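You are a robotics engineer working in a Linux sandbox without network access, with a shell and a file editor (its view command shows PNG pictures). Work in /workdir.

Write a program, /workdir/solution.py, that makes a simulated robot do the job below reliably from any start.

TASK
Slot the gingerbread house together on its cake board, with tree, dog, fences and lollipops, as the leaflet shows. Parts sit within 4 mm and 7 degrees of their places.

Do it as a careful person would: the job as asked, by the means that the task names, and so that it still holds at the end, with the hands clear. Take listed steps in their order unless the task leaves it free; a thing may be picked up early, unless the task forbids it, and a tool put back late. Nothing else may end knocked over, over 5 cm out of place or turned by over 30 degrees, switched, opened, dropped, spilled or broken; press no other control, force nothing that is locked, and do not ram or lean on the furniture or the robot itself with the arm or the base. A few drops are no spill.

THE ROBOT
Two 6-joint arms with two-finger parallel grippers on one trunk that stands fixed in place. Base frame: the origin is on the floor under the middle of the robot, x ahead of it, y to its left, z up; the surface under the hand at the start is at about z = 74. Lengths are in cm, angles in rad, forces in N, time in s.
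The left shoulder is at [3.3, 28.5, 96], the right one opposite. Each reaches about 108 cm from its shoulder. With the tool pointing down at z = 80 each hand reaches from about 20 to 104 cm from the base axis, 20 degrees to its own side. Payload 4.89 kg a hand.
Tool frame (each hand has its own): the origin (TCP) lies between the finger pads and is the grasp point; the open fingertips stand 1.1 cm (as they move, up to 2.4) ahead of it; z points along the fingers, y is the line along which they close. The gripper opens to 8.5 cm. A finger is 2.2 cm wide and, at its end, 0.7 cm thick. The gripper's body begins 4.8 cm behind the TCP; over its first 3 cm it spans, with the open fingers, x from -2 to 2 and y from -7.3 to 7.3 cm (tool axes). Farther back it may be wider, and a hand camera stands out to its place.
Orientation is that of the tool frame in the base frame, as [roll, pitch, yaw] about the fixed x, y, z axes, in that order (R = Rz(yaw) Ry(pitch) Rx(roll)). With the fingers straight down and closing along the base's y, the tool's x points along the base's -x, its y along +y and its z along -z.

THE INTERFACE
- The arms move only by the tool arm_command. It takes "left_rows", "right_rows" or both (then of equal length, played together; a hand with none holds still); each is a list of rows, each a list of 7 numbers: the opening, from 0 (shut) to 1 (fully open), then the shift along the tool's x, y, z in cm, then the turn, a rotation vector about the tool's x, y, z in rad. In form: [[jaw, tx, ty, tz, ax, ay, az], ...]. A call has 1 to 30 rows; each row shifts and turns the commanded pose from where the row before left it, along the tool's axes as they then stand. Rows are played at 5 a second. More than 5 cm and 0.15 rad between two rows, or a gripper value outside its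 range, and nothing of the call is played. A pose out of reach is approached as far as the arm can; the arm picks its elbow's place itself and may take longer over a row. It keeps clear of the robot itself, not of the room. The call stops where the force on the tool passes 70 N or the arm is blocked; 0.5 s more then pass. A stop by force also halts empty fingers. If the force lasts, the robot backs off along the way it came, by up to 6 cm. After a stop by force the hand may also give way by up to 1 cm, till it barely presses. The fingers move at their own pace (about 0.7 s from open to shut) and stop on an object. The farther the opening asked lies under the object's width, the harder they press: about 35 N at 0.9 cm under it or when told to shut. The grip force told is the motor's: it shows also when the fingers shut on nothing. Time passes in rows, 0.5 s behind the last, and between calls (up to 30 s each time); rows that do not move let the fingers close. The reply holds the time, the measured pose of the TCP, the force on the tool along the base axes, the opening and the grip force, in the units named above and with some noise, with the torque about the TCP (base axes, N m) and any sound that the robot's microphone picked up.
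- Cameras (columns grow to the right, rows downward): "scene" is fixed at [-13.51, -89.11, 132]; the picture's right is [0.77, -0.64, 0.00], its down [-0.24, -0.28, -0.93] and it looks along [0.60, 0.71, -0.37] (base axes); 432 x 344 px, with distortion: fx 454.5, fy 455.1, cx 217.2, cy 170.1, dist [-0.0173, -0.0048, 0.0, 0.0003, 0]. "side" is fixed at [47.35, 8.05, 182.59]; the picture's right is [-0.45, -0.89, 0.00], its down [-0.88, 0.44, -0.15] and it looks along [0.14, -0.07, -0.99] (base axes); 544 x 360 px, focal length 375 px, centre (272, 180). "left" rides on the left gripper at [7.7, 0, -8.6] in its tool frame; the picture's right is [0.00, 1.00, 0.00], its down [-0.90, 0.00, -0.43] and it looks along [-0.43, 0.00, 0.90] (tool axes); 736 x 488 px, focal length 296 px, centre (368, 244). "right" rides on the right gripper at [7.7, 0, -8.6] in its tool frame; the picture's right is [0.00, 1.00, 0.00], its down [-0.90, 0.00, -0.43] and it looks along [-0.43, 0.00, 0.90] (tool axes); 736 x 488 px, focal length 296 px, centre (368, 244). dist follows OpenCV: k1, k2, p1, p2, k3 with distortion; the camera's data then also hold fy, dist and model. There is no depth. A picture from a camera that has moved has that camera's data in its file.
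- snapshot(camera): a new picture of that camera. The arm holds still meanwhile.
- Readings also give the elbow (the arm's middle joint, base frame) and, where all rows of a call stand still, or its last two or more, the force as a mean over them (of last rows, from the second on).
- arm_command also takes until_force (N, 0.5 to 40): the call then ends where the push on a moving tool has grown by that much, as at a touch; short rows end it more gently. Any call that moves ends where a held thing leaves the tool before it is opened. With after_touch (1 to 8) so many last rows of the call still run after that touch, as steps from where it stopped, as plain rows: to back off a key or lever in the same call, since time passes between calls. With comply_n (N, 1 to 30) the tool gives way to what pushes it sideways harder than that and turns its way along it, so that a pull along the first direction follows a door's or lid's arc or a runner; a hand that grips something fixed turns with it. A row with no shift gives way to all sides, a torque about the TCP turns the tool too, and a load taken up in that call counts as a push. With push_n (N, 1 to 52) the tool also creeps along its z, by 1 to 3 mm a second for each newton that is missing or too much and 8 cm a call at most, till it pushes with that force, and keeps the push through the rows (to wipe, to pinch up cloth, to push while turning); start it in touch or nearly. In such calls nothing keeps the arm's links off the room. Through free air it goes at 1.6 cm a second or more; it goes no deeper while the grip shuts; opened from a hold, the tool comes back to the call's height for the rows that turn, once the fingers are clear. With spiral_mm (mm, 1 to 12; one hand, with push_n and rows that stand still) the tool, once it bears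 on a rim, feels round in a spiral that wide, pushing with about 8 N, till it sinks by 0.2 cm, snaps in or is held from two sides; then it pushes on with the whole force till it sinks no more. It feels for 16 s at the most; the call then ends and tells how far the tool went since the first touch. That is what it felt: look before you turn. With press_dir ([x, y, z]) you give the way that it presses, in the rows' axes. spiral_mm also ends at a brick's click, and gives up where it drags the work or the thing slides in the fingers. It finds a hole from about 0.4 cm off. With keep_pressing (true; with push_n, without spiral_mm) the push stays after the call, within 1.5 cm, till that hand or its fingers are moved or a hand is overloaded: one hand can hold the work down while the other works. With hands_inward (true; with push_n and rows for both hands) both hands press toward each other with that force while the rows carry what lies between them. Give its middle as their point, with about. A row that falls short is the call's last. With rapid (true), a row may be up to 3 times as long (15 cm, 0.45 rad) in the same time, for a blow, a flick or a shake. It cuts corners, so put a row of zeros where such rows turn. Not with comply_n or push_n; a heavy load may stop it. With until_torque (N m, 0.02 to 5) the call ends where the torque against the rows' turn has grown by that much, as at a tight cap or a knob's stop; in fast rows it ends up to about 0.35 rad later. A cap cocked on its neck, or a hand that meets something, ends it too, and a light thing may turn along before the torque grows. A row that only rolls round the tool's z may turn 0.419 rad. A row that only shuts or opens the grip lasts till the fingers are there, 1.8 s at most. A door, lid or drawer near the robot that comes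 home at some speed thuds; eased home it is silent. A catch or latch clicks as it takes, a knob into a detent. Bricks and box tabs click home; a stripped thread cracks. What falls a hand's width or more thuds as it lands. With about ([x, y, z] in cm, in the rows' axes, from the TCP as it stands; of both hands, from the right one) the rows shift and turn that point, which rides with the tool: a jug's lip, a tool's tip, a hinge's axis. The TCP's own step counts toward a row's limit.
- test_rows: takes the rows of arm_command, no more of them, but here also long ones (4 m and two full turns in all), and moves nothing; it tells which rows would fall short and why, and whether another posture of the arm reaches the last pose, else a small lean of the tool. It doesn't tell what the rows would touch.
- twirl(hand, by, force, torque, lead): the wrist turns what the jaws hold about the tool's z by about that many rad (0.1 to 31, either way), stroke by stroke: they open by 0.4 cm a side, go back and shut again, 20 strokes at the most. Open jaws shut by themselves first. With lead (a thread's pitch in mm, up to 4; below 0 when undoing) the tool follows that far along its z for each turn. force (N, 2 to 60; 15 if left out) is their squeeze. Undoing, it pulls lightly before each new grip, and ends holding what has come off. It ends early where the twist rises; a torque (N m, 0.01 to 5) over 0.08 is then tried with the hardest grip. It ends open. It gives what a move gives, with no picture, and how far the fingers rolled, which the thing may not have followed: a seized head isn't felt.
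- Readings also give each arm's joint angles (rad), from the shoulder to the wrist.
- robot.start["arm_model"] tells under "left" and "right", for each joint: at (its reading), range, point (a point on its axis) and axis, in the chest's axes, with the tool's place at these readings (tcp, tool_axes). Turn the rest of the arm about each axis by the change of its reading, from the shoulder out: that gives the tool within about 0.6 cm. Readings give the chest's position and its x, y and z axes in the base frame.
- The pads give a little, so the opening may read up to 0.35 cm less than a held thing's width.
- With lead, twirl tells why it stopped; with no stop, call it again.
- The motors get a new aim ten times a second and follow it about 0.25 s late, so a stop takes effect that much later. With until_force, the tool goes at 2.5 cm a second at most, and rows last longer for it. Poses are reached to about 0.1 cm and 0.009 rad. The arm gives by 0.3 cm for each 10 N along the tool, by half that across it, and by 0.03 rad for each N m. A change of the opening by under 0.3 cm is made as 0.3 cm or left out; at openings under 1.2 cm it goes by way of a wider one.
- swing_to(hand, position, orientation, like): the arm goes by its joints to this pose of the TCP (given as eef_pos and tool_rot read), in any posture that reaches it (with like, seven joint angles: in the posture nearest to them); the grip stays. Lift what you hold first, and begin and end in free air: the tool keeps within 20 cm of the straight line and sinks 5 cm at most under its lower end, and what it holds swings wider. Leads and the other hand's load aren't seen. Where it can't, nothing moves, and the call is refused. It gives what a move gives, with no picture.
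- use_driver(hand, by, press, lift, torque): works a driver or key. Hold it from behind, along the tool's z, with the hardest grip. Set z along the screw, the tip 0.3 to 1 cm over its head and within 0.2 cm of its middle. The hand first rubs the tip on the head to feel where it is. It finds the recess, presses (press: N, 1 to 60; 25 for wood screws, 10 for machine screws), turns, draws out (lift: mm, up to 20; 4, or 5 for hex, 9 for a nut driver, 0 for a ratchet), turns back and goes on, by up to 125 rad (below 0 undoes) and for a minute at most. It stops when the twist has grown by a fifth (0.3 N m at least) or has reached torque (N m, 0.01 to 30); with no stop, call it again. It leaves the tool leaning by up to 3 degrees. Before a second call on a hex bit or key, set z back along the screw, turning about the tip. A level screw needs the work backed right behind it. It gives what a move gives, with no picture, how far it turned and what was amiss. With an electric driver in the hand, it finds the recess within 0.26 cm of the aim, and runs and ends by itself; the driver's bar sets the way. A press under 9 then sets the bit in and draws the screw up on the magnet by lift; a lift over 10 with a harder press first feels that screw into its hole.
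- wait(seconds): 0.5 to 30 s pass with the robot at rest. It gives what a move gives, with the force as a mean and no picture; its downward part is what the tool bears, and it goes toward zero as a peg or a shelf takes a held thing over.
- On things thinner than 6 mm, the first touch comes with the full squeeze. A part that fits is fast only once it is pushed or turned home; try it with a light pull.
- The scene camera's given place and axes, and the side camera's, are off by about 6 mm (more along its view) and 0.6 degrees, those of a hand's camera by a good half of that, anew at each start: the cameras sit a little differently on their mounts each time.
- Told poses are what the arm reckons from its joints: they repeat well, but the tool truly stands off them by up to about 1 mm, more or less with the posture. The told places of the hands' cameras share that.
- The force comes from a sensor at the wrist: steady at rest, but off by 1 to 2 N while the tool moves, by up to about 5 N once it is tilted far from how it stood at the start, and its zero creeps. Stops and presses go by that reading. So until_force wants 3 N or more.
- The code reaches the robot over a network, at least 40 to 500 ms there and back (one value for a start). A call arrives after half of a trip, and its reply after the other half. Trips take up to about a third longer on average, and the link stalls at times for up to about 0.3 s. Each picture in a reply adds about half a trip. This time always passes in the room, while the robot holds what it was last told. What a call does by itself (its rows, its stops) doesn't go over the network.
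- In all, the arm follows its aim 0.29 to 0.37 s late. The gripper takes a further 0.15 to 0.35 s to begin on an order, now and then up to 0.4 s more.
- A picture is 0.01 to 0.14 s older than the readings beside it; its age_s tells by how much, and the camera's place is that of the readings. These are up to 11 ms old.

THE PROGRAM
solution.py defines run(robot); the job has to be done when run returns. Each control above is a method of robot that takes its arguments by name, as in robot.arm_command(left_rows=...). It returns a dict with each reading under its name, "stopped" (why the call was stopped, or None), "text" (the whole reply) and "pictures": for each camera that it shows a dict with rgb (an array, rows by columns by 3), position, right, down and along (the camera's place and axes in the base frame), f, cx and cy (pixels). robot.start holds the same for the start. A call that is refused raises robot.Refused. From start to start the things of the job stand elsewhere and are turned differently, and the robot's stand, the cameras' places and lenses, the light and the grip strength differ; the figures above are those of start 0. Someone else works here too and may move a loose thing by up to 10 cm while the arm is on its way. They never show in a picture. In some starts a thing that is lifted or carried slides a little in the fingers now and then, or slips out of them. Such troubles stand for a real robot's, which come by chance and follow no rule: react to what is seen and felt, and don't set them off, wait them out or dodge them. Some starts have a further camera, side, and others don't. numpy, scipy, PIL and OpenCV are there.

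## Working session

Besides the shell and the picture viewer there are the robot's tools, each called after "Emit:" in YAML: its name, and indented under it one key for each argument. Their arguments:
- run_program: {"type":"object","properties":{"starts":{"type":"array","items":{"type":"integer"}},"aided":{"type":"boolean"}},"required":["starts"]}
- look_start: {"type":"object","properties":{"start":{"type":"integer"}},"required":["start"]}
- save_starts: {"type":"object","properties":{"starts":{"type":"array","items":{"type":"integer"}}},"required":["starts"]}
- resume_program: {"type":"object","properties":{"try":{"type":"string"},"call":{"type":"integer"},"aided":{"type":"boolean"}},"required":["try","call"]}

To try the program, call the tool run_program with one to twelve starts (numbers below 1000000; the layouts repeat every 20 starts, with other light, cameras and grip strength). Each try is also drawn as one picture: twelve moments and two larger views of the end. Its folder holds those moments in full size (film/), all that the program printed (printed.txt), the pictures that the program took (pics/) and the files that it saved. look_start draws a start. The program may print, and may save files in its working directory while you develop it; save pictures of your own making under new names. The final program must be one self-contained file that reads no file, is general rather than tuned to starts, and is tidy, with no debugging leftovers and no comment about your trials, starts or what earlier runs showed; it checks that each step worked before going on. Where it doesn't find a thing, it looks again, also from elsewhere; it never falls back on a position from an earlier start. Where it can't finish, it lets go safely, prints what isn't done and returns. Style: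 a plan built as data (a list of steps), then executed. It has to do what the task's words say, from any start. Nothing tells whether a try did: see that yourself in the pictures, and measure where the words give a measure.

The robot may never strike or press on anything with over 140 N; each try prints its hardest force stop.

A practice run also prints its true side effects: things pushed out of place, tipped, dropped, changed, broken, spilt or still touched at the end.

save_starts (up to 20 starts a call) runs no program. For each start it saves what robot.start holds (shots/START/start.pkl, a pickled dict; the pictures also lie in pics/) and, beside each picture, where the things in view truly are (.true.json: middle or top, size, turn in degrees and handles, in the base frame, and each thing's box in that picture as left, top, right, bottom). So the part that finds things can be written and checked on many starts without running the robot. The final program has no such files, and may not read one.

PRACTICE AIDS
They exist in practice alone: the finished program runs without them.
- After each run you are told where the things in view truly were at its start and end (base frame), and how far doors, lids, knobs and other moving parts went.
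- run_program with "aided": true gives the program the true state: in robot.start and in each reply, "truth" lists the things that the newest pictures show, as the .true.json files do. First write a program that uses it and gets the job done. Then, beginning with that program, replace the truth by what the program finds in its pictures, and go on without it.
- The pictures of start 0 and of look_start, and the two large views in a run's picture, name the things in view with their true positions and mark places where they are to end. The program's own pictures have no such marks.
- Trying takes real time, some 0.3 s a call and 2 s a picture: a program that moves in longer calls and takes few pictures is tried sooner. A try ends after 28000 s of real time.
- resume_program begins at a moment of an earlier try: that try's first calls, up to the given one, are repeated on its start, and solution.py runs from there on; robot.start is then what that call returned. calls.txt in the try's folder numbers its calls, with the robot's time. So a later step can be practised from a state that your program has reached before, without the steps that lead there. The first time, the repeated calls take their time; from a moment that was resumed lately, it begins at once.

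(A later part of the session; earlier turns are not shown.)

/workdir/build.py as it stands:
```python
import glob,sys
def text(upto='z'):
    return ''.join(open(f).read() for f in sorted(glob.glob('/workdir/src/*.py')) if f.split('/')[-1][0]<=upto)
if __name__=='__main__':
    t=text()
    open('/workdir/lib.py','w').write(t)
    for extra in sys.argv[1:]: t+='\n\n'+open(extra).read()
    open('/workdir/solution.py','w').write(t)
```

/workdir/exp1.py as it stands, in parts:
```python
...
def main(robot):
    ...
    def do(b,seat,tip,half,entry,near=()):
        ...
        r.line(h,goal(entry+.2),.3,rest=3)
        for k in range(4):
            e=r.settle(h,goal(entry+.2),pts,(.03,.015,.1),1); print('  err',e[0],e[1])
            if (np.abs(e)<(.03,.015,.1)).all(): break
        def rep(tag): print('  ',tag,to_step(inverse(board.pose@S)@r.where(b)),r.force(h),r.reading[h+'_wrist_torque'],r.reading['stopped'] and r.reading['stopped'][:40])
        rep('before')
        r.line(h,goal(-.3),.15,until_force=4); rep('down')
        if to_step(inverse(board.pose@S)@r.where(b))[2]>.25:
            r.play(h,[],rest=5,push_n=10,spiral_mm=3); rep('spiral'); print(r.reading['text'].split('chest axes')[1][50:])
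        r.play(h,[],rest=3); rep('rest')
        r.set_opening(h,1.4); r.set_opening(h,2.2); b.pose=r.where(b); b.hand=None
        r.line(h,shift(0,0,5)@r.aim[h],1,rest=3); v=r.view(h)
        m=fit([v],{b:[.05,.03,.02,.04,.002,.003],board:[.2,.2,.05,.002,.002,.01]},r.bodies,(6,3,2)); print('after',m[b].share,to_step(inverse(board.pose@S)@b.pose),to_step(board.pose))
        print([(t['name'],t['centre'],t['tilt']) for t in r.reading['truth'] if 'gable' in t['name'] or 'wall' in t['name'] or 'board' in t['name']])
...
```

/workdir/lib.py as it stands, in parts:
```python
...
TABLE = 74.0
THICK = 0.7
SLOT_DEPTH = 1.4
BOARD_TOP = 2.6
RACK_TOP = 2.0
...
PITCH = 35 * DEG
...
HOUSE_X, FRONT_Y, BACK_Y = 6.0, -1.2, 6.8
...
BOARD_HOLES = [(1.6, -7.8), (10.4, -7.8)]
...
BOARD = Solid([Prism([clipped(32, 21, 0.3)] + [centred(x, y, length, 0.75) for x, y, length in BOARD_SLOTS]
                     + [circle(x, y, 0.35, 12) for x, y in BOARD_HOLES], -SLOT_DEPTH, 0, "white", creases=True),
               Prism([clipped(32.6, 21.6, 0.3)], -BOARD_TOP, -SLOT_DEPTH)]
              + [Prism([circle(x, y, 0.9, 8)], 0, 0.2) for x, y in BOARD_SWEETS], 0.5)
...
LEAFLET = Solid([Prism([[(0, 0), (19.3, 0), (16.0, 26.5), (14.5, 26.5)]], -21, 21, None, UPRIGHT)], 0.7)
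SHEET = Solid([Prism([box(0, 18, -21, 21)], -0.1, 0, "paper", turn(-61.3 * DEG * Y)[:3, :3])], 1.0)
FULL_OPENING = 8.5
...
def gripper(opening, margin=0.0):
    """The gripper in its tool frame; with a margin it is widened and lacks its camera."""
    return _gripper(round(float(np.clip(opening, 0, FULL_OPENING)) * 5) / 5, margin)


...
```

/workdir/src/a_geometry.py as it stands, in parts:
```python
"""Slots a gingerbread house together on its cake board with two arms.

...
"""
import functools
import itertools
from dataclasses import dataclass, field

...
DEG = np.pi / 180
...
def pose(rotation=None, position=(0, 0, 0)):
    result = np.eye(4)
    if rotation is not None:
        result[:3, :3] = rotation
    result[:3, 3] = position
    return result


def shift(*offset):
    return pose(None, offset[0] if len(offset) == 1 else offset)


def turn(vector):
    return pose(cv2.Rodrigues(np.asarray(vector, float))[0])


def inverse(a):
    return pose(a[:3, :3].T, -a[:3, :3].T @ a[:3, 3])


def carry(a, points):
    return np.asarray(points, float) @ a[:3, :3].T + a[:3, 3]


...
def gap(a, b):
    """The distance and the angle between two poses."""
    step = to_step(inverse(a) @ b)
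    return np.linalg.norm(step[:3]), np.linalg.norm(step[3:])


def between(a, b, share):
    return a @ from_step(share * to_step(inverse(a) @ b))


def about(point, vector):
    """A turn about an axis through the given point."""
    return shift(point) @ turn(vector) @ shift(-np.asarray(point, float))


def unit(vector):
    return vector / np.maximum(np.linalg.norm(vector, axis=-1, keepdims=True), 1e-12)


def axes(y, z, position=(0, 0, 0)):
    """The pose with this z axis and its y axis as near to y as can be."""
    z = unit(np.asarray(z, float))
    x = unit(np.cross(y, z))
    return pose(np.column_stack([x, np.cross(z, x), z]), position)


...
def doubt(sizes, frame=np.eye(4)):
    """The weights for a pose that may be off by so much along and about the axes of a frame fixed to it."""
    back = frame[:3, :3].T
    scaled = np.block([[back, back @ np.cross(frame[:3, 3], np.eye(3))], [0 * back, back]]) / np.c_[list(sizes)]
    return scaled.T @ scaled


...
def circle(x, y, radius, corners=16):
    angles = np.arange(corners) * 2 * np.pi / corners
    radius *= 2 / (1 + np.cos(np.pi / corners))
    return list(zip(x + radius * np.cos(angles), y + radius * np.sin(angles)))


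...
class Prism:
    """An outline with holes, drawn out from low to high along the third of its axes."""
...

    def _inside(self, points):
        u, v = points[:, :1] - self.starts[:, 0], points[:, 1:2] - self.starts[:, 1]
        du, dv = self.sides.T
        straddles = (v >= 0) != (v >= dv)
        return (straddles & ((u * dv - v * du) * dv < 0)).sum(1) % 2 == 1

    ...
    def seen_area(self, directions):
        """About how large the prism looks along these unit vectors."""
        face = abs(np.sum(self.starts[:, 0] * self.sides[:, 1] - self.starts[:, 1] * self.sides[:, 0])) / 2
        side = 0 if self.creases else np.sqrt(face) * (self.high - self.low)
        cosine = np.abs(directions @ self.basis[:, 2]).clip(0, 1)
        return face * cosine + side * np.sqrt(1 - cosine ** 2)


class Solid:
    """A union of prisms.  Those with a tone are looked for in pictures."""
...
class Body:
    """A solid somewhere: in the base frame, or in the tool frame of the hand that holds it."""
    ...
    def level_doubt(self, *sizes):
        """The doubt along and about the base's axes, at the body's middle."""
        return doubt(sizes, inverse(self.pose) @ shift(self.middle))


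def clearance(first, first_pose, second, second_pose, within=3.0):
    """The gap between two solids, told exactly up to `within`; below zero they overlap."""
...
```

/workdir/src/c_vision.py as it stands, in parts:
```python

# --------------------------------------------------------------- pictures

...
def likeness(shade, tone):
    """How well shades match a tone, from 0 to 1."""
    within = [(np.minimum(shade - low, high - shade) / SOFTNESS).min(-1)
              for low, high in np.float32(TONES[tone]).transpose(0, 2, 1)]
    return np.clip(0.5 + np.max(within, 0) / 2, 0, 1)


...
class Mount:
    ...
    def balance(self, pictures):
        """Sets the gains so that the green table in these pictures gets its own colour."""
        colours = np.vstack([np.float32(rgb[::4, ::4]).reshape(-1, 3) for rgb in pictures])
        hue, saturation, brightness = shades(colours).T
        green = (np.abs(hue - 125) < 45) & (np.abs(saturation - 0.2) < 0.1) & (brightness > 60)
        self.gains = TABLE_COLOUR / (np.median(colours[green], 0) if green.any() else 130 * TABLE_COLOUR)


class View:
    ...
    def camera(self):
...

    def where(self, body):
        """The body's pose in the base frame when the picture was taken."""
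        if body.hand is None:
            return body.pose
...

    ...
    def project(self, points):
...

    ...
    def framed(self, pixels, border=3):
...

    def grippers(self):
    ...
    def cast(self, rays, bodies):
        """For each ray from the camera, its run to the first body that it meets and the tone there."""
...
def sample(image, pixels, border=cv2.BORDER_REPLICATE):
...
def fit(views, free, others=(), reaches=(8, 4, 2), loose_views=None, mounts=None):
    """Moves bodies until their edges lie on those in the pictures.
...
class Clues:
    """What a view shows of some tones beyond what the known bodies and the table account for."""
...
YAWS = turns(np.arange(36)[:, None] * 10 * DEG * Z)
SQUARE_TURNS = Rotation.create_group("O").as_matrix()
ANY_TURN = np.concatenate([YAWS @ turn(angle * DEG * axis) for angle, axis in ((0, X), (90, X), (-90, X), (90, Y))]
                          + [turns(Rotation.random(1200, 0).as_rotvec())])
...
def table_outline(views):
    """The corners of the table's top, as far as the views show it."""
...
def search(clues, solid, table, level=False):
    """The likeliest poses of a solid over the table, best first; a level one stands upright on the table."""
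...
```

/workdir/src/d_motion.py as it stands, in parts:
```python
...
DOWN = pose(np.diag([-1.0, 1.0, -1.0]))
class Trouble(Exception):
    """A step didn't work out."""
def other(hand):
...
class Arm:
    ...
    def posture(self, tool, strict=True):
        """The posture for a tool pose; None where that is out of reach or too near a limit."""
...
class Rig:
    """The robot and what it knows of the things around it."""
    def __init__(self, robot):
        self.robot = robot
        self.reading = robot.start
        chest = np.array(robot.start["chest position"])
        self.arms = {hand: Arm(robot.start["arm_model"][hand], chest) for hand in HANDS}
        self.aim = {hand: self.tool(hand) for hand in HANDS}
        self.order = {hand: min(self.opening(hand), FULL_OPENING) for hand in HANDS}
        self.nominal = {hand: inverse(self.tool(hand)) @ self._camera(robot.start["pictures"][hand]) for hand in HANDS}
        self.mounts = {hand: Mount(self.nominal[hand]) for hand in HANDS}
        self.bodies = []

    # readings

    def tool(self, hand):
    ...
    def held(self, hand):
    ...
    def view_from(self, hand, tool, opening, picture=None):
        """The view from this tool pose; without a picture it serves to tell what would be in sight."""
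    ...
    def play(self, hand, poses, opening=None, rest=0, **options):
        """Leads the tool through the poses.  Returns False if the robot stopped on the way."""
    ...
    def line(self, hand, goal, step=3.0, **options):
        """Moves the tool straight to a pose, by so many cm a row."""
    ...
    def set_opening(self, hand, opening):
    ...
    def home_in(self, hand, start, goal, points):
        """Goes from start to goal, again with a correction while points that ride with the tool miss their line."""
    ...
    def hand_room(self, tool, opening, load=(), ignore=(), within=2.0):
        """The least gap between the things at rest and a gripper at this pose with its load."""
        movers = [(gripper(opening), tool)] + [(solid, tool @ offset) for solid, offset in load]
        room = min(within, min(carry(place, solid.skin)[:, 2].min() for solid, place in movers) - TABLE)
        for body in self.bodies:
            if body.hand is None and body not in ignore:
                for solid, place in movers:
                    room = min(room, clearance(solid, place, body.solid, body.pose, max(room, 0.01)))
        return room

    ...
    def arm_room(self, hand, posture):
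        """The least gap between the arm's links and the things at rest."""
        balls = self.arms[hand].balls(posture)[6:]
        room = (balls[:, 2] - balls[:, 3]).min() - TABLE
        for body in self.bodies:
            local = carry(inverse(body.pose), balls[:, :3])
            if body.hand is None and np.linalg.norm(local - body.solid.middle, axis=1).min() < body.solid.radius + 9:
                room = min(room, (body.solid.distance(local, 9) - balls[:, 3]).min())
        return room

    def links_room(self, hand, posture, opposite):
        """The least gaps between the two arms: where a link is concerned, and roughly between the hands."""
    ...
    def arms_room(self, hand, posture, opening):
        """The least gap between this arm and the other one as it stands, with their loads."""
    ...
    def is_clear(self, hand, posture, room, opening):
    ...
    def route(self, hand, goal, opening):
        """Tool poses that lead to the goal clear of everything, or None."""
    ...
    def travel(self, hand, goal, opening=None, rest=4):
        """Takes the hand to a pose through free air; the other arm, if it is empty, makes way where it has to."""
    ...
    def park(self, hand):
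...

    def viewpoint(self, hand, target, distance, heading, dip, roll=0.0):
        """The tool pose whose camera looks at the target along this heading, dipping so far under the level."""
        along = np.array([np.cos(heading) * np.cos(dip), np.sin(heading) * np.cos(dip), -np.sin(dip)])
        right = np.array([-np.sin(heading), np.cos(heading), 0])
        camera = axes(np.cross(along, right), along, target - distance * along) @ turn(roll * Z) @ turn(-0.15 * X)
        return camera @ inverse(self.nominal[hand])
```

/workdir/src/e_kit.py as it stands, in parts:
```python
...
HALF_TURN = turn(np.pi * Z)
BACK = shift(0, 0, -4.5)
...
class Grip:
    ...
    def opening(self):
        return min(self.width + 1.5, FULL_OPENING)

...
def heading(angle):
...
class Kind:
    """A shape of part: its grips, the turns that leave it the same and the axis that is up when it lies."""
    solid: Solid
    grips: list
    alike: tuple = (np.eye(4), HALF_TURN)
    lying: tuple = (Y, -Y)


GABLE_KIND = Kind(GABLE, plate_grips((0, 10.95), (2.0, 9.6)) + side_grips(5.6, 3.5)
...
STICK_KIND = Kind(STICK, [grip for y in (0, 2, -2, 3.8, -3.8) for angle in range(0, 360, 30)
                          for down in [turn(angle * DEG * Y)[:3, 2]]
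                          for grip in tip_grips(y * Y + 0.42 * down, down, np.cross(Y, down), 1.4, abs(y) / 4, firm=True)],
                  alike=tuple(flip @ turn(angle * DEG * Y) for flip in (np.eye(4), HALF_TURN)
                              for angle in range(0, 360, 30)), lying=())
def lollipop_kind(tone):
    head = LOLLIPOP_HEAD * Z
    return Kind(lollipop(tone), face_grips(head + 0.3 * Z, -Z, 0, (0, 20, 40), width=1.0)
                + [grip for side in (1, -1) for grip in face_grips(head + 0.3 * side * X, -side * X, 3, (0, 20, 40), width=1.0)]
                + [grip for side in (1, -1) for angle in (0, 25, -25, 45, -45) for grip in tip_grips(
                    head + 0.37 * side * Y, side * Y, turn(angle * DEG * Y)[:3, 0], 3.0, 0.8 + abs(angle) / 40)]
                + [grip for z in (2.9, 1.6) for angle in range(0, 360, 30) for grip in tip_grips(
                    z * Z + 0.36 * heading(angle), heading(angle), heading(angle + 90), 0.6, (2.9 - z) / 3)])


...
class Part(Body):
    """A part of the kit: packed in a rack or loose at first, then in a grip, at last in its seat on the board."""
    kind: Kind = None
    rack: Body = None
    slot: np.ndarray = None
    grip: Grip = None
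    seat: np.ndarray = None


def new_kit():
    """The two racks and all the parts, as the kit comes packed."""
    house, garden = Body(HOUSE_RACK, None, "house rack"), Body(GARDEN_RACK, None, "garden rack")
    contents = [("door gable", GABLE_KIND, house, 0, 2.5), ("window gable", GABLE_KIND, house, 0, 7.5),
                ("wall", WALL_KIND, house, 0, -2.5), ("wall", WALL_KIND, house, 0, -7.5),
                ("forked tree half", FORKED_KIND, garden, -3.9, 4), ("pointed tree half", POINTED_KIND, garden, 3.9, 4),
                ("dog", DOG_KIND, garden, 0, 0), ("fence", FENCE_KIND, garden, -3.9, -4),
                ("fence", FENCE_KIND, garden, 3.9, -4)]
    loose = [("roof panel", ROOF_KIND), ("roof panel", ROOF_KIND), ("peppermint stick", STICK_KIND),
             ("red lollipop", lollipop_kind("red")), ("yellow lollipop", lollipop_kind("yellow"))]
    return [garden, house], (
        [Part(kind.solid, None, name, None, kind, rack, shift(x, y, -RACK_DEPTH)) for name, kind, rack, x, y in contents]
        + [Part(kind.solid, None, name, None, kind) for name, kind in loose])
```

```bash
cd /workdir && python3 - <<'EOF'
import re
def sub(f,a,b,n=1):
    t=open(f).read(); assert t.count(a)>=1,(f,a); open(f,'w').write(t.replace(a,b) if n==0 else t.replace(a,b,n))
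sub('src/a_geometry.py','import functools\nimport itertools\nfrom dataclasses import dataclass, field','import contextlib\nimport functools\nimport itertools\nfrom dataclasses import dataclass, replace')
sub('src/a_geometry.py','''    def _inside(self, points):''','''    def moved(self, offset):
        u, v, w = offset @ self.basis
        return Prism([ring + (u, v) for ring in self.rings], self.low + w, self.high + w, self.tone, self.basis)

    def _inside(self, points):''')
sub('src/c_vision.py','SQUARE_TURNS = Rotation.create_group("O").as_matrix()\n','')
sub('src/d_motion.py','''        self.bodies = []

    # readings''','''        self.bodies = []
        self.floor = TABLE

    # readings''')
sub('src/d_motion.py','for solid, place in movers) - TABLE)','for solid, place in movers) - self.floor)')
sub('src/d_motion.py','.min() - TABLE\n        for body in self.bodies:','.min() - self.floor\n        for body in self.bodies:')
sub('src/d_motion.py','''    def viewpoint(self, hand, target, distance, heading, dip, roll=0.0):
        """The tool pose whose camera looks at the target along this heading, dipping so far under the level."""
        along = np.array([np.cos(heading) * np.cos(dip), np.sin(heading) * np.cos(dip), -np.sin(dip)])
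        right = np.array([-np.sin(heading), np.cos(heading), 0])
''','''    def make_way(self, hand, tools, opening):
        """Parks the other arm if this one would come too near it at one of the tool poses."""
        postures = [self.arms[hand].posture(tool, False) for tool in tools]
        if min(self.arms_room(hand, posture, opening) for posture in postures) < 2 and not self.park(other(hand)):
            raise Trouble(f"the {other(hand)} arm can't make way")

    @contextlib.contextmanager
    def keeping_high(self):
        """Keeps the hands above anything that may stand on the table unseen."""
        for hand in HANDS:
            if self.tool(hand)[2, 3] < 100:
                self.park(hand)
        self.floor = TABLE + 16
        try:
            yield
        finally:
            self.floor = TABLE

    def viewpoint(self, hand, target, distance, azimuth, dip, roll=0.0):
        """The tool pose whose camera looks at the target toward this azimuth, dipping so far under the level."""
        along = np.array([np.cos(azimuth) * np.cos(dip), np.sin(azimuth) * np.cos(dip), -np.sin(dip)])
        right = np.array([-np.sin(azimuth), np.cos(azimuth), 0])
''')
sub('src/e_kit.py','min(self.width + 1.5, FULL_OPENING)','min(self.width + 1.2, FULL_OPENING)')
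sub('src/e_kit.py','    seat: np.ndarray = None\n','    step: "Step" = None\n')
EOF
cat > src/f_scene.py <<'EOF'


# --------------------------------------------------------- finding things

OVERVIEWS = [((98, 16), 56, 48), ((88, 26), 44, 70), ((68, 24), 44, 82), ((52, 26), 42, 88)]
SECOND_OVERVIEWS = [((92, 38), 48, 58), ((80, 4), 46, 62), ((66, 42), 40, 75), ((56, 8), 40, 80)]
SURROUNDINGS = Solid([Prism([circle(0, 0, 12)], 0, 0.1, "table"), Prism([circle(0, 0, 22, 4)], 0, 0.1)], 4)
ARM_PLAY = doubt((0.07, 0.07, 0.07, 0.001, 0.001, 0.001))
GOOD_SHARE = 0.55


class Scene:
    """Finds the things on the table and keeps their poses up to date."""

    def __init__(self, rig):
        self.rig = rig
        self.board, self.leaflet = Body(BOARD, None, "cake board"), Body(LEAFLET, None, "leaflet")
        self.racks, self.parts = new_kit()
        self.table = None

    def knows(self, body):
        return body in self.rig.bodies

    def note(self, body):
        self.rig.bodies += [] if self.knows(body) else [body]

    def forget(self, body):
        self.rig.bodies = [known for known in self.rig.bodies if known is not body]

    def inland(self, point):
        """How far a point is from the table's edge, seen from above."""
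        return cv2.pointPolygonTest(self.table, (float(point[0]), float(point[1])), True)

    def riders(self, body):
        """The parts that stand in a rack or on the board."""
        return [part for part in self.parts if part.rack is body or (body is self.board and part.step)]

    def put(self, body, place, before=None):
        """Gives a body a new pose; its riders go along."""
        before = body.pose if before is None else before
        for part in self.riders(body):
            part.pose = place @ (part.slot if part.pose is None else inverse(before) @ part.pose)
        body.pose = place

    # taking pictures

    def overview(self, stations):
        """Pictures of the whole table from high up, the hands mirroring each other."""
        rig, views = self.rig, []
        for ((x, y), distance, dip), (hand, side) in itertools.product(stations, zip(HANDS, (1, -1))):
            with contextlib.suppress(Trouble):
                if not rig.held(hand):
                    target = np.array([x, side * y, TABLE])
                    rig.travel(hand, rig.viewpoint(hand, target, distance, 0, dip * DEG), FULL_OPENING)
                    views.append(rig.view(hand))
        return views

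    def look_at(self, body, hands=HANDS, earlier=(), also=None):
        """A picture of a body from where much of it shows and the earlier ones weren't taken; None if there is none."""
        rig, place = self.rig, self.rig.where(body)
        prism = body.solid.shown[0]
        middle = carry(place, body.solid.middle)
        target = middle if also is None else (middle + also) / 2
        options = []
        for hand, farther, angle, dip, roll in itertools.product([hand for hand in hands if not rig.held(hand)],
                                                                 (0, 6, 14), range(0, 360, 24), (30, 50, 70), (0, np.pi)):
            distance = 17 + 0.45 * body.solid.radius + farther
            tool = rig.viewpoint(hand, target, distance, angle * DEG, dip * DEG, roll)
            along = unit(target - carry(tool, rig.nominal[hand][:3, 3]))
            novelty = np.prod([min(1, 0.05 + np.linalg.norm(unit(target - view.camera[:3, 3]) - along)) for view in earlier])
            worth = novelty * np.sqrt(prism.seen_area(along @ place[:3, :3])) / distance / (1 + rig.arms[hand].strain(tool))
            if worth > 0 and tool[2, 3] > rig.floor + 3:
                options.append((worth, hand, tool))
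        points, ranked = carry(place, body.solid.skin[::len(body.solid.skin) // 40 + 1]), []
        for worth, hand, tool in sorted(options, key=lambda option: -option[0]):
            if len(ranked) >= 5 and worth < sorted(option[0] for option in ranked)[-2]:
                break
            if rig.is_clear(hand, rig.arms[hand].posture(tool), 2.0, FULL_OPENING):
                view = rig.view_from(hand, tool, FULL_OPENING)
                run, _ = view.cast(points - view.camera[:3, 3], [b for b in rig.bodies if b is not body] + view.grippers())
                ranked.append((worth * np.mean((run > 0.97) & view.framed(view.project(points))) ** 2, hand, tool))
        for _, hand, tool in sorted(ranked, key=lambda option: -option[0])[:5]:
            path = rig.route(hand, tool, FULL_OPENING)
            if path and rig.play(hand, path, FULL_OPENING, rest=4):
                return rig.view(hand)
        return None

    def looks_at(self, body, count, hands=HANDS, also=None):
        views = []
        for _ in range(count):
            views += filter(None, [self.look_at(body, hands, views, also)])
        return views

    # fitting

    def adjust(self, views, body, size, reaches=(6, 3, 2)):
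        """Fits a body at rest that may be off by about this many cm, and returns the match."""
        before, angle = body.pose, min(size / body.solid.radius * 1.5, 0.3)
        sizes = (size, size, size, angle, angle, angle) if isinstance(body, Part) else (size, size, 0.05, 0.002, 0.002, angle)
        match = fit(views, {body: body.level_doubt(*sizes)}, self.rig.bodies, reaches, {view: ARM_PLAY for view in views})
        self.put(body, body.pose, before)
        return match[body]

    def lay_flat(self, views, part, match):
        """Takes a part to lie flat on what is under it if the views bear that out as well as its fitted pose."""
        fitted = part.pose
        ups = [up for up in part.kind.lying if up @ fitted[2, :3] > 0.75]
        if part.kind is STICK_KIND and abs(fitted[2, 1]) < 0.15:
            ups = [unit(fitted[2, :3] * (1, 0, 1))]
        for up, floor in itertools.product(ups, TABLE + np.array([0, RACK_TOP, BOARD_TOP])):
            tipped = fitted[:3, :3] @ up
            flat = about(part.middle, unit(np.cross(tipped, Z)) * np.arccos(min(tipped[2], 1))) @ fitted
            drop = floor - carry(flat, part.solid.outline)[:, 2].min()
            if abs(drop) < 0.5:
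                part.pose = shift(drop * Z) @ flat
                weights = {part: part.level_doubt(0.3, 0.3, 0.02, 0.002, 0.002, 0.1)}
                found = fit(views, weights, self.rig.bodies, (4, 2), {view: ARM_PLAY for view in views})[part]
                if found.share > match.share - 0.07:
                    return found
                part.pose = fitted
        return match

    def choose(self, views, body, guesses, size):
        """Fits the body from each guess and keeps the best; tells whether that is good enough."""
        results, before = [], body.pose
        for guess in guesses:
            self.put(body, guess)
            for view in views:
                view.error = np.eye(4)
            match = self.adjust(views, body, size, (10, 6, 3, 2) if size > 0.5 else (6, 3, 2))
            if isinstance(body, Part):
                match = self.lay_flat(views, body, match)
            results.append((match.found * match.share * (match.share > GOOD_SHARE), body.pose))
        worth, best = max(results, key=lambda result: result[0], default=(0, None))
        if worth > 12:
            self.put(body, best)
            self.note(body)
        elif before is not None:
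            self.put(body, before)
        return worth > 12

    def candidates(self, views, solid, level):
        clues = [Clues(view, self.rig.bodies, {prism.tone for prism in solid.shown}) for view in views]
        return search(clues, solid, self.table, level) if views else []

    def find_part(self, views, part):
        """Looks for a part in its slot of the rack, then anywhere."""
        self.forget(part)
        if self.knows(part.rack):
            slots = [part.rack.pose @ part.slot @ flip for flip in (np.eye(4), HALF_TURN)[:3 - len(part.kind.alike)]]
            if self.choose(views, part, slots, 0.4):
                return True
        found = self.choose(views, part, self.candidates(views, part.solid, False), 0.6)
        part.rack = None if found else part.rack
        return found

    def find_holder(self, views, body):
        """Searches the views for a rack or the board, with what stands in it."""
        riders = self.riders(body)
        for thing in [body] + riders:
            self.forget(thing)
        places = [part.slot if body is not self.board else part.step.seat for part in riders]
        loads = [prism.moved(place[:3, 3]) for part, place in zip(riders, places) if place[0, 0] > 0.99
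                 for prism in part.solid.shown]
        guesses = self.candidates(views, Solid(body.solid.prisms + loads, 2), True)[:3]
        if body is self.board:
            guesses = [guess @ flip for guess in guesses[:2] for flip in (np.eye(4), HALF_TURN)]
        self.rig.bodies += riders
        if guesses and (body is not self.board and self.choose(views, body, guesses[:1], 1.0)
                        or self.choose(views, body, guesses, 1.0)):
            return True
        for part in riders:
            self.forget(part)
        return False

    def tell_gables_apart(self, views):
        """The door gable has a red sweet under its peak where the window gable has none."""
        def redness(gable):
            spots = np.array([(x, side * THICK / 2, 9.6 + z) for side in (1, -1) for x in (-0.2, 0.2) for z in (-0.2, 0.2)])
            seen = []
            for view in views:
                points = carry(gable.pose, spots)
                run, _ = view.cast(points - view.camera[:3, 3], self.rig.bodies + view.grippers())
                pixels = view.project(points)
                seen += list(likeness(sample(view.shade, pixels[None]), "red")[0, (run > 0.99) & view.framed(pixels)])
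            return np.mean(seen) if seen else np.nan

        door, window = ([part for part in self.parts if part.name == name][0] for name in ("door gable", "window gable"))
        if self.knows(door) and self.knows(window) and redness(window) > redness(door) + 0.2:
            door.name, window.name = window.name, door.name

    # the first survey

    def survey(self):
        """Finds the table, the board and the leaflet, measures how the cameras sit, then finds the rest."""
        rig = self.rig
        views = [rig.view(hand, rig.robot.start["pictures"][hand]) for hand in HANDS]
        for hand in HANDS:
            rig.line(hand, shift(max(106 - rig.aim[hand][2, 3], 0) * Z) @ rig.aim[hand])
        with rig.keeping_high():
            for stations in (OVERVIEWS, SECOND_OVERVIEWS):
                views += self.overview(stations)
                if self.find_board(views):
                    break
            else:
                raise Trouble("the cake board wasn't found")
            for place in self.candidates(views, SHEET, True)[:1]:
                self.leaflet.pose = place
                self.note(self.leaflet)
            self.calibrate(views)
        for rack in self.racks:
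            self.find_holder(views, rack)
        for part in self.parts:
            self.find_part(views, part)
        self.tell_gables_apart(views)

    def find_board(self, views):
        """Fits the board together with the cameras' places, which are only roughly known so far."""
        mounts, results = self.rig.mounts, []
        for hand in HANDS:
            mounts[hand].balance([view.rgb for view in views if view.hand == hand])
        self.table = table_outline(views)
        for guess in self.candidates(views, BOARD, True)[:2] if self.table is not None else ():
            for flip in (np.eye(4), HALF_TURN):
                self.board.pose = guess @ flip
                match = self.fit_cameras(views, (16, 12, 8, 4, 2))
                results.append((match.share, self.board.pose, [mounts[hand].pose for hand in HANDS]))
                for hand in HANDS:
                    mounts[hand].pose = self.rig.nominal[hand]
        best = max(results, key=lambda result: result[0], default=[0])
        if best[0] > GOOD_SHARE:
            _, self.board.pose, (mounts["left"].pose, mounts["right"].pose) = best
            self.note(self.board)
        return self.knows(self.board)

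    def fit_cameras(self, views, reaches, loose_views=None):
        mounts = {mount: doubt((0.4, 0.4, 0.4, 0.008, 0.008, 0.008)) for mount in self.rig.mounts.values()}
        weights = {self.board: doubt((1, 1, 0.03, 0.001, 0.001, 0.05))}
        return fit(views, weights, [], reaches, loose_views, mounts)[self.board]

    def calibrate(self, views):
        """Adds views of the board from all round and fits the cameras' places to them."""
        for hand in HANDS:
            self.rig.park(other(hand))
            views += self.looks_at(self.board, 5, [hand])
        self.fit_cameras(views, (8, 4, 2))
        for mount in self.rig.mounts.values():
            mount.margin = 0.15
        self.fit_cameras(views, (3, 2), {view: doubt((0.04, 0.04, 0.04, 0.0005, 0.0005, 0.0005)) for view in views})

    # keeping track

    def hunt(self, body):
        """Searches for a thing that isn't where it was: round that place first, then over the whole table."""
        rig, views = self.rig, []
        near = None if body.pose is None else Body(SURROUNDINGS, shift(*body.middle[:2], TABLE + 3))
        with rig.keeping_high():
            for stations in (None, OVERVIEWS, SECOND_OVERVIEWS)[near is None:]:
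                views += self.overview(stations) if stations else self.looks_at(near, 4)
                for holder in [self.board] + self.racks:
                    if holder is body or not self.knows(holder) or self.has_moved(views, holder):
                        self.find_holder(views, holder)
                if self.find_part(views, body) if isinstance(body, Part) else self.knows(body):
                    return
        raise Trouble(f"the {body.name} wasn't found")

    def has_moved(self, views, body, by=0.4):
        """Whether the views show that a body at rest isn't where it was; its noted pose stays."""
        before = body.pose
        match = self.adjust(views, body, 0.3)
        moved = np.linalg.norm(carry(before, body.solid.middle) - body.middle) > by
        self.put(body, before)
        return match.expected >= 20 and (moved or match.share < 0.4)

    def locate(self, part):
        """Measures the pose of a part at rest from close by."""
        for _ in range(3):
            if self.knows(part):
                views = self.looks_at(part, 2)
                if self.knows(part.rack) and not self.has_moved(views, part.rack):
                    self.adjust(views, part.rack, 0.2)
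                guesses = [part.pose @ twist for twist in part.kind.twists]
                if self.choose(views, part, guesses, 0.5):
                    return
            self.hunt(part)
        raise Trouble(f"the {part.name} can't be made out")

    def gauge(self, views, part, board=False):
        """Measures how a part sits in the fingers and, if asked, where the board is from that hand."""
        loose = {view: ARM_PLAY / 4 for view in views if view.hand != part.hand}
        if board and self.has_moved(views, self.board, 0.8):
            raise Moved(self.board)
        before, results = part.pose, []
        for slip in SLIPS:
            part.pose = slip @ before
            match = fit(views, {part: part.grip.play()}, self.rig.bodies, (10, 6, 3, 2))[part]
            results.append((match.found * match.share, match.share, part.pose))
            if match.share > 0.75:
                break
        _, share, part.pose = max(results, key=lambda result: result[0])
        if share < 0.45:
            part.pose = before
            raise Trouble(f"the {part.name} can't be made out in the fingers")
        if board:
            before = self.board.pose
            free = {part: part.grip.play(), self.board: doubt((0.2, 0.2, 0.1, 0.001, 0.001, 0.02))}
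            fit(views, free, self.rig.bodies, (6, 3, 2), loose)
            self.put(self.board, self.board.pose, before)
        part.grip = replace(part.grip, tool=inverse(part.pose))


SLIPS = [shift(x, 0, z) @ about(1.3 * Z, angle * DEG * Y) for angle in (0, 12, -12, 26, -26)
         for x, z in ((0, 0), (0, 0.8), (0.8, 0), (-0.8, 0))]


class Moved(Trouble):
    """A thing isn't where it was."""

    def __init__(self, body):
        super().__init__(f"the {body.name} isn't where it was")
        self.body = body
EOF
cat > src/g_planner.py <<'EOF'


# ----------------------------------------------------- choosing the grips

HAND_OVER_COST = 5.0


@dataclass(eq=False)
class Step:
    """A step of the leaflet: a part, its seat on the board, and how far from there and which way it first touches."""
    part: str
    seat: np.ndarray
    entry: float
    way: tuple = (0, 0, 1)


@dataclass(eq=False)
class Stance:
    """A hand on a part.  If the part rests at a place, `lift` takes it clear of there."""
    hand: str
    grip: Grip
    cost: float = 0.0
    place: np.ndarray = None
    lift: np.ndarray = None
    crowding: float = None

    @property
    def tool(self):
        return self.place @ self.grip.tool


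def tightness(room, least):
    """What it costs to work with so little room."""
    return np.inf if room < least else 4 * max(0.6 - room, 0)


class Planner:
    """Chooses the hands and grips that take a part from where it is to its seat."""

    def __init__(self, scene):
        self.scene, self.rig = scene, scene.rig

    def stances(self, grips, places, lift):
        options = []
        for grip, place in itertools.product(grips, places):
            tool = place @ grip.tool
            for hand in HANDS if tool[2, 2] < -0.3 else ():
                strain = self.rig.arms[hand].strain(tool, tool @ BACK, shift(lift) @ tool)
                if strain < np.inf:
                    options.append(Stance(hand, grip, grip.cost + strain + 3 * (1 + tool[2, 2]), place, lift))
        return sorted(options, key=lambda stance: stance.cost)

    def crowding(self, part, stance):
        """What it costs that the hand has little room at a stance, on its way there and with the part lifted."""
        if stance.place is not None and stance.crowding is None:
            grip, tool, room = stance.grip, stance.tool, 0.6
            sweep = [(between(tool, tool @ BACK, share), grip.opening) for share in (0, 0.4, 1)]
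            sweep += [(shift(share * stance.lift) @ tool, grip.width) for share in (0, 0.4, 1)]
            for place, opening in sweep:
                room = min(room, self.rig.hand_room(place, opening, ignore=[part], within=0.6)) if room > 0 else room
            fits = room > 0 and clearance(gripper(grip.opening), grip.tool, part.solid, np.eye(4), 0.3) > 0.05
            reaches = fits and self.rig.arm_room(stance.hand, self.rig.arms[stance.hand].posture(tool)) > 1
            stance.crowding = tightness(room, 0.04) if reaches else np.inf
        return stance.crowding or 0.0

    def way_out(self, part):
        """The least lift that takes a part at rest clear of what is around it."""
        up = part.pose[:3, 2] if part.pose[2, 2] > 0.75 else Z
        for height in (2.5, 4, 6, 9):
            lifted = shift(height * up) @ part.pose
            if all(clearance(part.solid, lifted, body.solid, body.pose, 0.6) > 0.5
                   for body in self.rig.bodies if body.hand is None and body is not part):
                return height * up
        return 4 * up

    def way_in(self, step):
        return self.scene.board.pose[:3, :3] @ step.way

    def chain(self, part, step):
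        """The cost and the stances of the best way from where a part is to its seat.

        Where the hand changes from one stance to the next, the part is handed over.
        """
        grips = part.kind.grips
        if part.hand:
            starts, grips = [Stance(part.hand, part.grip)], [part.grip] + grips
        else:
            starts = self.stances(grips, [part.pose], self.way_out(part))
        seats = [self.scene.board.pose @ step.seat @ twist for twist in part.kind.alike]
        ends = self.stances([grip for grip in grips if grip.firm], seats, (step.entry + 1) * self.way_in(step))
        chains = [(a, b) for a in starts for b in ends if a.hand == b.hand and a.grip is b.grip]
        best = self.cheapest(part, chains, (np.inf, None))
        if best[0] > HAND_OVER_COST + min((a.cost for a in starts), default=0) + min((b.cost for b in ends), default=0):
            starts, ends = self.roomy(part, starts), self.roomy(part, [b for b in ends if b.grip is not part.grip])
            best = self.cheapest(part, [(a, b) for a in starts for b in ends if a.hand != b.hand], best)
            if best[1] is None:
                middles = [grip for grip in part.kind.grips if grip.firm][::len(part.kind.grips) // 100 + 1]
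                best = self.cheapest(part, [(a, Stance(other(a.hand), grip, grip.cost), b) for a in starts[:8]
                                            for b in ends[:8] if a.hand == b.hand for grip in middles], best)
        return best

    def roomy(self, part, stances):
        """The cheapest stances of each hand that have room."""
        chosen = [itertools.islice((s for s in stances if s.hand == hand and self.crowding(part, s) < np.inf), 40)
                  for hand in HANDS for chosen in [None]]
        return sorted(chosen, key=lambda stance: stance.cost)

    def cheapest(self, part, chains, best):
        def hand_overs(chain):
            return [(a, b) for a, b in zip(chain, chain[1:]) if a.hand != b.hand]

        def least_cost(chain):
            return sum(stance.cost for stance in chain) + HAND_OVER_COST * len(hand_overs(chain))

        for chain in sorted(chains, key=least_cost):
            cost = least_cost(chain)
            if cost >= best[0]:
                break
            for stance in chain:
                cost += self.crowding(part, stance) if cost < best[0] else 0
            for a, b in hand_overs(chain):
                cost += grips_clash(a.grip, b.grip) if cost < best[0] else 0
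            if cost < best[0] and all(self.meeting(part, a, b) is not None for a, b in hand_overs(chain)):
                best = cost, chain
        return best

    def meeting(self, part, giver, taker):
        """A pose of the part at which one hand can take it from the other, low over bare table if it may be."""
        rig, grips = self.rig, {giver.hand: giver.grip, taker.hand: taker.grip}
        left, right = (grips[hand].tool for hand in HANDS)
        middle = axes(right[:3, 2] - left[:3, 2], -(left + right)[:3, 2], (left + right)[:3, 3] / 2)
        options = []
        for (point, risk), yaw, lean in itertools.product(self.open_spots(part), (0, 25, -25), (0, -25)):
            place = shift(point) @ turn(yaw * DEG * Z) @ turn(lean * DEG * Y) @ inverse(middle)
            strains = [rig.arms[hand].strain(place @ grip.tool, place @ grip.tool @ BACK) for hand, grip in grips.items()]
            options.append((risk + sum(strains), place))
        for cost, place in sorted(options, key=lambda option: option[0])[:40]:
            if cost == np.inf:
                break
            postures = {hand: rig.arms[hand].posture(place @ grip.tool) for hand, grip in grips.items()}
            if rig.links_room("left", postures["left"], postures["right"])[0] > 1.5 and all(
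                    rig.arm_room(hand, postures[hand]) > 2
                    and rig.hand_room(place @ grip.tool, grip.opening, [(part.solid, inverse(grip.tool))], [part], 2.6) > 2.5
                    for hand, grip in grips.items()):
                return place
        return None

    def open_spots(self, part):
        """Points over the table, each with a measure of the harm if the part fell from there."""
        points = np.array([(x, y, TABLE + 2) for x in range(44, 85, 5) for y in range(-36, 37, 6)], float)
        room = np.min([body.solid.distance(carry(inverse(body.pose), points), 10).clip(0, 10)
                       for body in self.rig.bodies if body.hand is None and body is not part], 0)
        risks = 0.2 * (10 - room) + 0.6 * np.array([max(12 - self.scene.inland(point), 0) for point in points])
        best = np.argsort(risks + 0.02 * np.abs(points[:, 1]))[:24]
        return [(points[k] + height * Z, risks[k] + 0.1 * height) for k in best for height in (8, 13, 19, 25)]


@functools.lru_cache(None)
def grips_clash(first, second):
    """What it costs to have one hand at each of two grips of a part."""
    if not -0.8 < first.tool[:3, 2] @ second.tool[:3, 2] < 0.6:
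        return np.inf
    return tightness(min(clearance(gripper(first.opening), first.tool @ a, gripper(second.opening), second.tool @ b, 0.7)
                         for a, b in ((np.eye(4), np.eye(4)), (BACK, np.eye(4)), (np.eye(4), BACK))), 0.25)
EOF
python3 - <<'EOF'
def sub(f,a,b,n=1):
    t=open(f).read(); assert t.count(a)>=1,(f,a); open(f,'w').write(t.replace(a,b) if n==0 else t.replace(a,b,n))
sub('/workdir/src/g_planner.py','''        chosen = [itertools.islice((s for s in stances if s.hand == hand and self.crowding(part, s) < np.inf), 40)
                  for hand in HANDS for chosen in [None]]
        return sorted(chosen, key=lambda stance: stance.cost)
''','''        chosen = []
        for stance in stances:
            if sum(s.hand == stance.hand for s in chosen) < 40 and self.crowding(part, stance) < np.inf:
                chosen.append(stance)
        return chosen
''')
sub('/workdir/src/e_kit.py','''    lying: tuple = (Y, -Y)
''','''    lying: tuple = (Y, -Y)
    twists: tuple = (np.eye(4),)
''')
sub('/workdir/src/e_kit.py','heading(angle + 90), 0.6, (2.9 - z) / 3)])','heading(angle + 90), 0.6, (2.9 - z) / 3)],\n                twists=tuple(turn(angle * DEG * Z) for angle in (0, 30, -30, 90)))')
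EOF
cat > src/h_builder.py <<'EOF'


# --------------------------------------------------------------- building

ATTEMPTS = 8
SEATED = 0.12
TOLERANCE = (0.3, 5.5 * DEG)


class Builder:
    """Carries out the steps of a plan and checks each."""

    def __init__(self, robot, plan):
        self.plan = plan
        self.rig = Rig(robot)
        self.scene = Scene(self.rig)
        self.planner = Planner(self.scene)

    def undone(self):
        return [step for step in self.plan if not any(part.step is step for part in self.scene.parts)]

    def build(self):
        self.scene.survey()
        for _ in range(3):
            for step in self.undone():
                self.carry_out(step)
            self.inspect()
            if not self.undone():
                break

    def carry_out(self, step):
        for _ in range(ATTEMPTS):
            try:
                part = self.part_for(step)
                if part.hand is None:
                    self.pick_up(part, step)
                self.set_in(part, step)
                return self.check(part)
            except Trouble as trouble:
                print(f"{step.part}: {trouble}")
                self.recover(trouble)
        raise Trouble(f"the {step.part} can't be set in")

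    def part_for(self, step):
        """Of two parts that are alike, the one that leaves the easier work in all."""
        free = [part for part in self.scene.parts if part.name == step.part and part.step is None]
        steps = [step] + [later for later in self.undone() if later.part == step.part and later is not step]

        def cost(parts):
            return sum(min(self.planner.chain(*pair)[0], 50) if self.scene.knows(pair[0]) else 50
                       for pair in zip(parts, steps))

        free = [part for part in free if part.hand] or free
        return free[0] if len(free) == 1 else min(itertools.permutations(free), key=cost)[0]

    def stances(self, part, step):
        _, chain = self.planner.chain(part, step)
        if chain is None:
            raise Trouble(f"no grip takes the {part.name} to its seat")
        return chain

    # gripping

    def holds(self, hand, grip):
        return max(grip.width - 0.6, 0.15) < self.rig.opening(hand) < grip.width + 0.4

    def grasp(self, hand, part, grip, goal):
        """Feels its way to a grip from just behind it and shuts the fingers; backs off again if that goes wrong."""
        rig, start = self.rig, self.rig.aim[hand]
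        rig.line(hand, goal @ BACK, 1.0)
        if not rig.line(hand, goal, 0.5, rest=2, until_force=5):
            short = gap(rig.tool(hand), goal)[0]
            rig.line(hand, start if short > 0.35 else rig.tool(hand) @ shift(0, 0, -0.15), 1.0)
            if short > 0.35:
                raise Trouble(f"the {hand} hand met something on its way to the {part.name}")
        rig.set_opening(hand, grip.width - 1.0)
        if not self.holds(hand, grip):
            self.let_go(hand, grip)
            raise Trouble(f"the {hand} hand didn't get hold of the {part.name}")

    def let_go(self, hand, grip):
        rig = self.rig
        rig.set_opening(hand, grip.opening)
        rig.line(hand, rig.tool(hand) @ BACK, 0.8)

    def pick_up(self, part, step):
        rig, scene = self.rig, self.scene
        scene.locate(part)
        stance = self.stances(part, step)[0]
        hand, grip = stance.hand, stance.grip
        rig.make_way(hand, [stance.tool, shift(stance.lift) @ stance.tool], grip.opening)
        rig.travel(hand, stance.tool @ BACK, grip.opening)
        if scene.has_moved([rig.view(hand)], part):
            raise Trouble(f"the {part.name} isn't where it was")
        self.grasp(hand, part, grip, stance.tool)
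        part.hand, part.grip, part.pose, part.rack = hand, grip, inverse(grip.tool), None
        if not rig.line(hand, shift(stance.lift) @ rig.aim[hand], 0.6, rest=1) or not self.holds(hand, grip):
            raise Trouble(f"the {part.name} didn't come up")

    def hand_over(self, part, giver, taker):
        rig, scene = self.rig, self.scene
        rig.travel(giver.hand, self.planner.meeting(part, giver, taker) @ giver.grip.tool)
        scene.gauge([rig.view(giver.hand)] + scene.looks_at(part, 2), part)
        if grips_clash(part.grip, taker.grip) == np.inf:
            raise Trouble(f"the {part.name} has slid in the fingers")
        rig.travel(taker.hand, rig.where(part) @ taker.grip.tool @ BACK, taker.grip.opening)
        self.grasp(taker.hand, part, taker.grip, rig.where(part) @ taker.grip.tool)
        given = part.grip
        part.hand, part.grip, part.pose = taker.hand, taker.grip, inverse(taker.grip.tool)
        self.let_go(giver.hand, given)
        rig.park(giver.hand)
        if not self.holds(taker.hand, taker.grip):
            raise Trouble(f"the {part.name} was lost between the hands")

    # setting in

    def set_in(self, part, step):
        """Takes a held part to its seat, by way of the other hand if need be, and lets go of it there."""
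        rig, scene = self.rig, self.scene
        for _ in range(6):
            first, second, *_ = self.stances(part, step)
            if first.hand != second.hand:
                self.hand_over(part, first, second)
                continue
            hand, seat = part.hand, inverse(scene.board.pose) @ second.place
            rig.travel(hand, shift(second.lift) @ second.tool)
            below = carry(second.place, part.solid.middle * (1, 1, 0))
            scene.gauge(scene.looks_at(part, 2, also=below) + [rig.view(hand)], part, board=True)
            goal = scene.board.pose @ seat @ part.grip.tool
            if max(np.divide(gap(goal, second.tool), (0.5, 3 * DEG))) < 1:
                rig.make_way(hand, [goal, goal @ BACK], part.grip.opening)
                self.push_home(part, step, goal)
                grip = part.grip
                part.hand, part.grip, part.pose, part.step = None, None, scene.board.pose @ seat, step
                return self.let_go(hand, grip)
        raise Trouble(f"the {part.name} doesn't stay still in the fingers")

    def push_home(self, part, step, goal):
        """Lowers a part into its seat; where it sticks, presses, and where it stands on a rim, feels for the way in."""
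        rig, hand, way = self.rig, part.hand, self.planner.way_in(step)
        hover, press = shift((step.entry + 1) * way) @ goal, [float(v) for v in -way @ goal[:3, :3]]
        points = carry(part.pose, part.solid.skin[part.solid.skin[:, 2] < 1])

        def height():
            return (carry(rig.tool(hand), points) - carry(goal, points)).mean(0) @ way

        if rig.home_in(hand, hover, shift((step.entry + 0.3) * way) @ goal, points):
            rig.line(hand, shift(-0.15 * way) @ goal, 0.3, rest=2, until_force=4)
        for _ in range(3):
            before = height()
            for options in ({"push_n": 10}, {"push_n": 10, "spiral_mm": 3}, {"push_n": 18}):
                if SEATED < height() > before - 0.3 and self.holds(hand, part.grip):
                    rig.play(hand, [], rest=6, press_dir=press, **options)
            if not SEATED < height() < before - 0.3:
                break
        if height() > 2 * SEATED or not self.holds(hand, part.grip):
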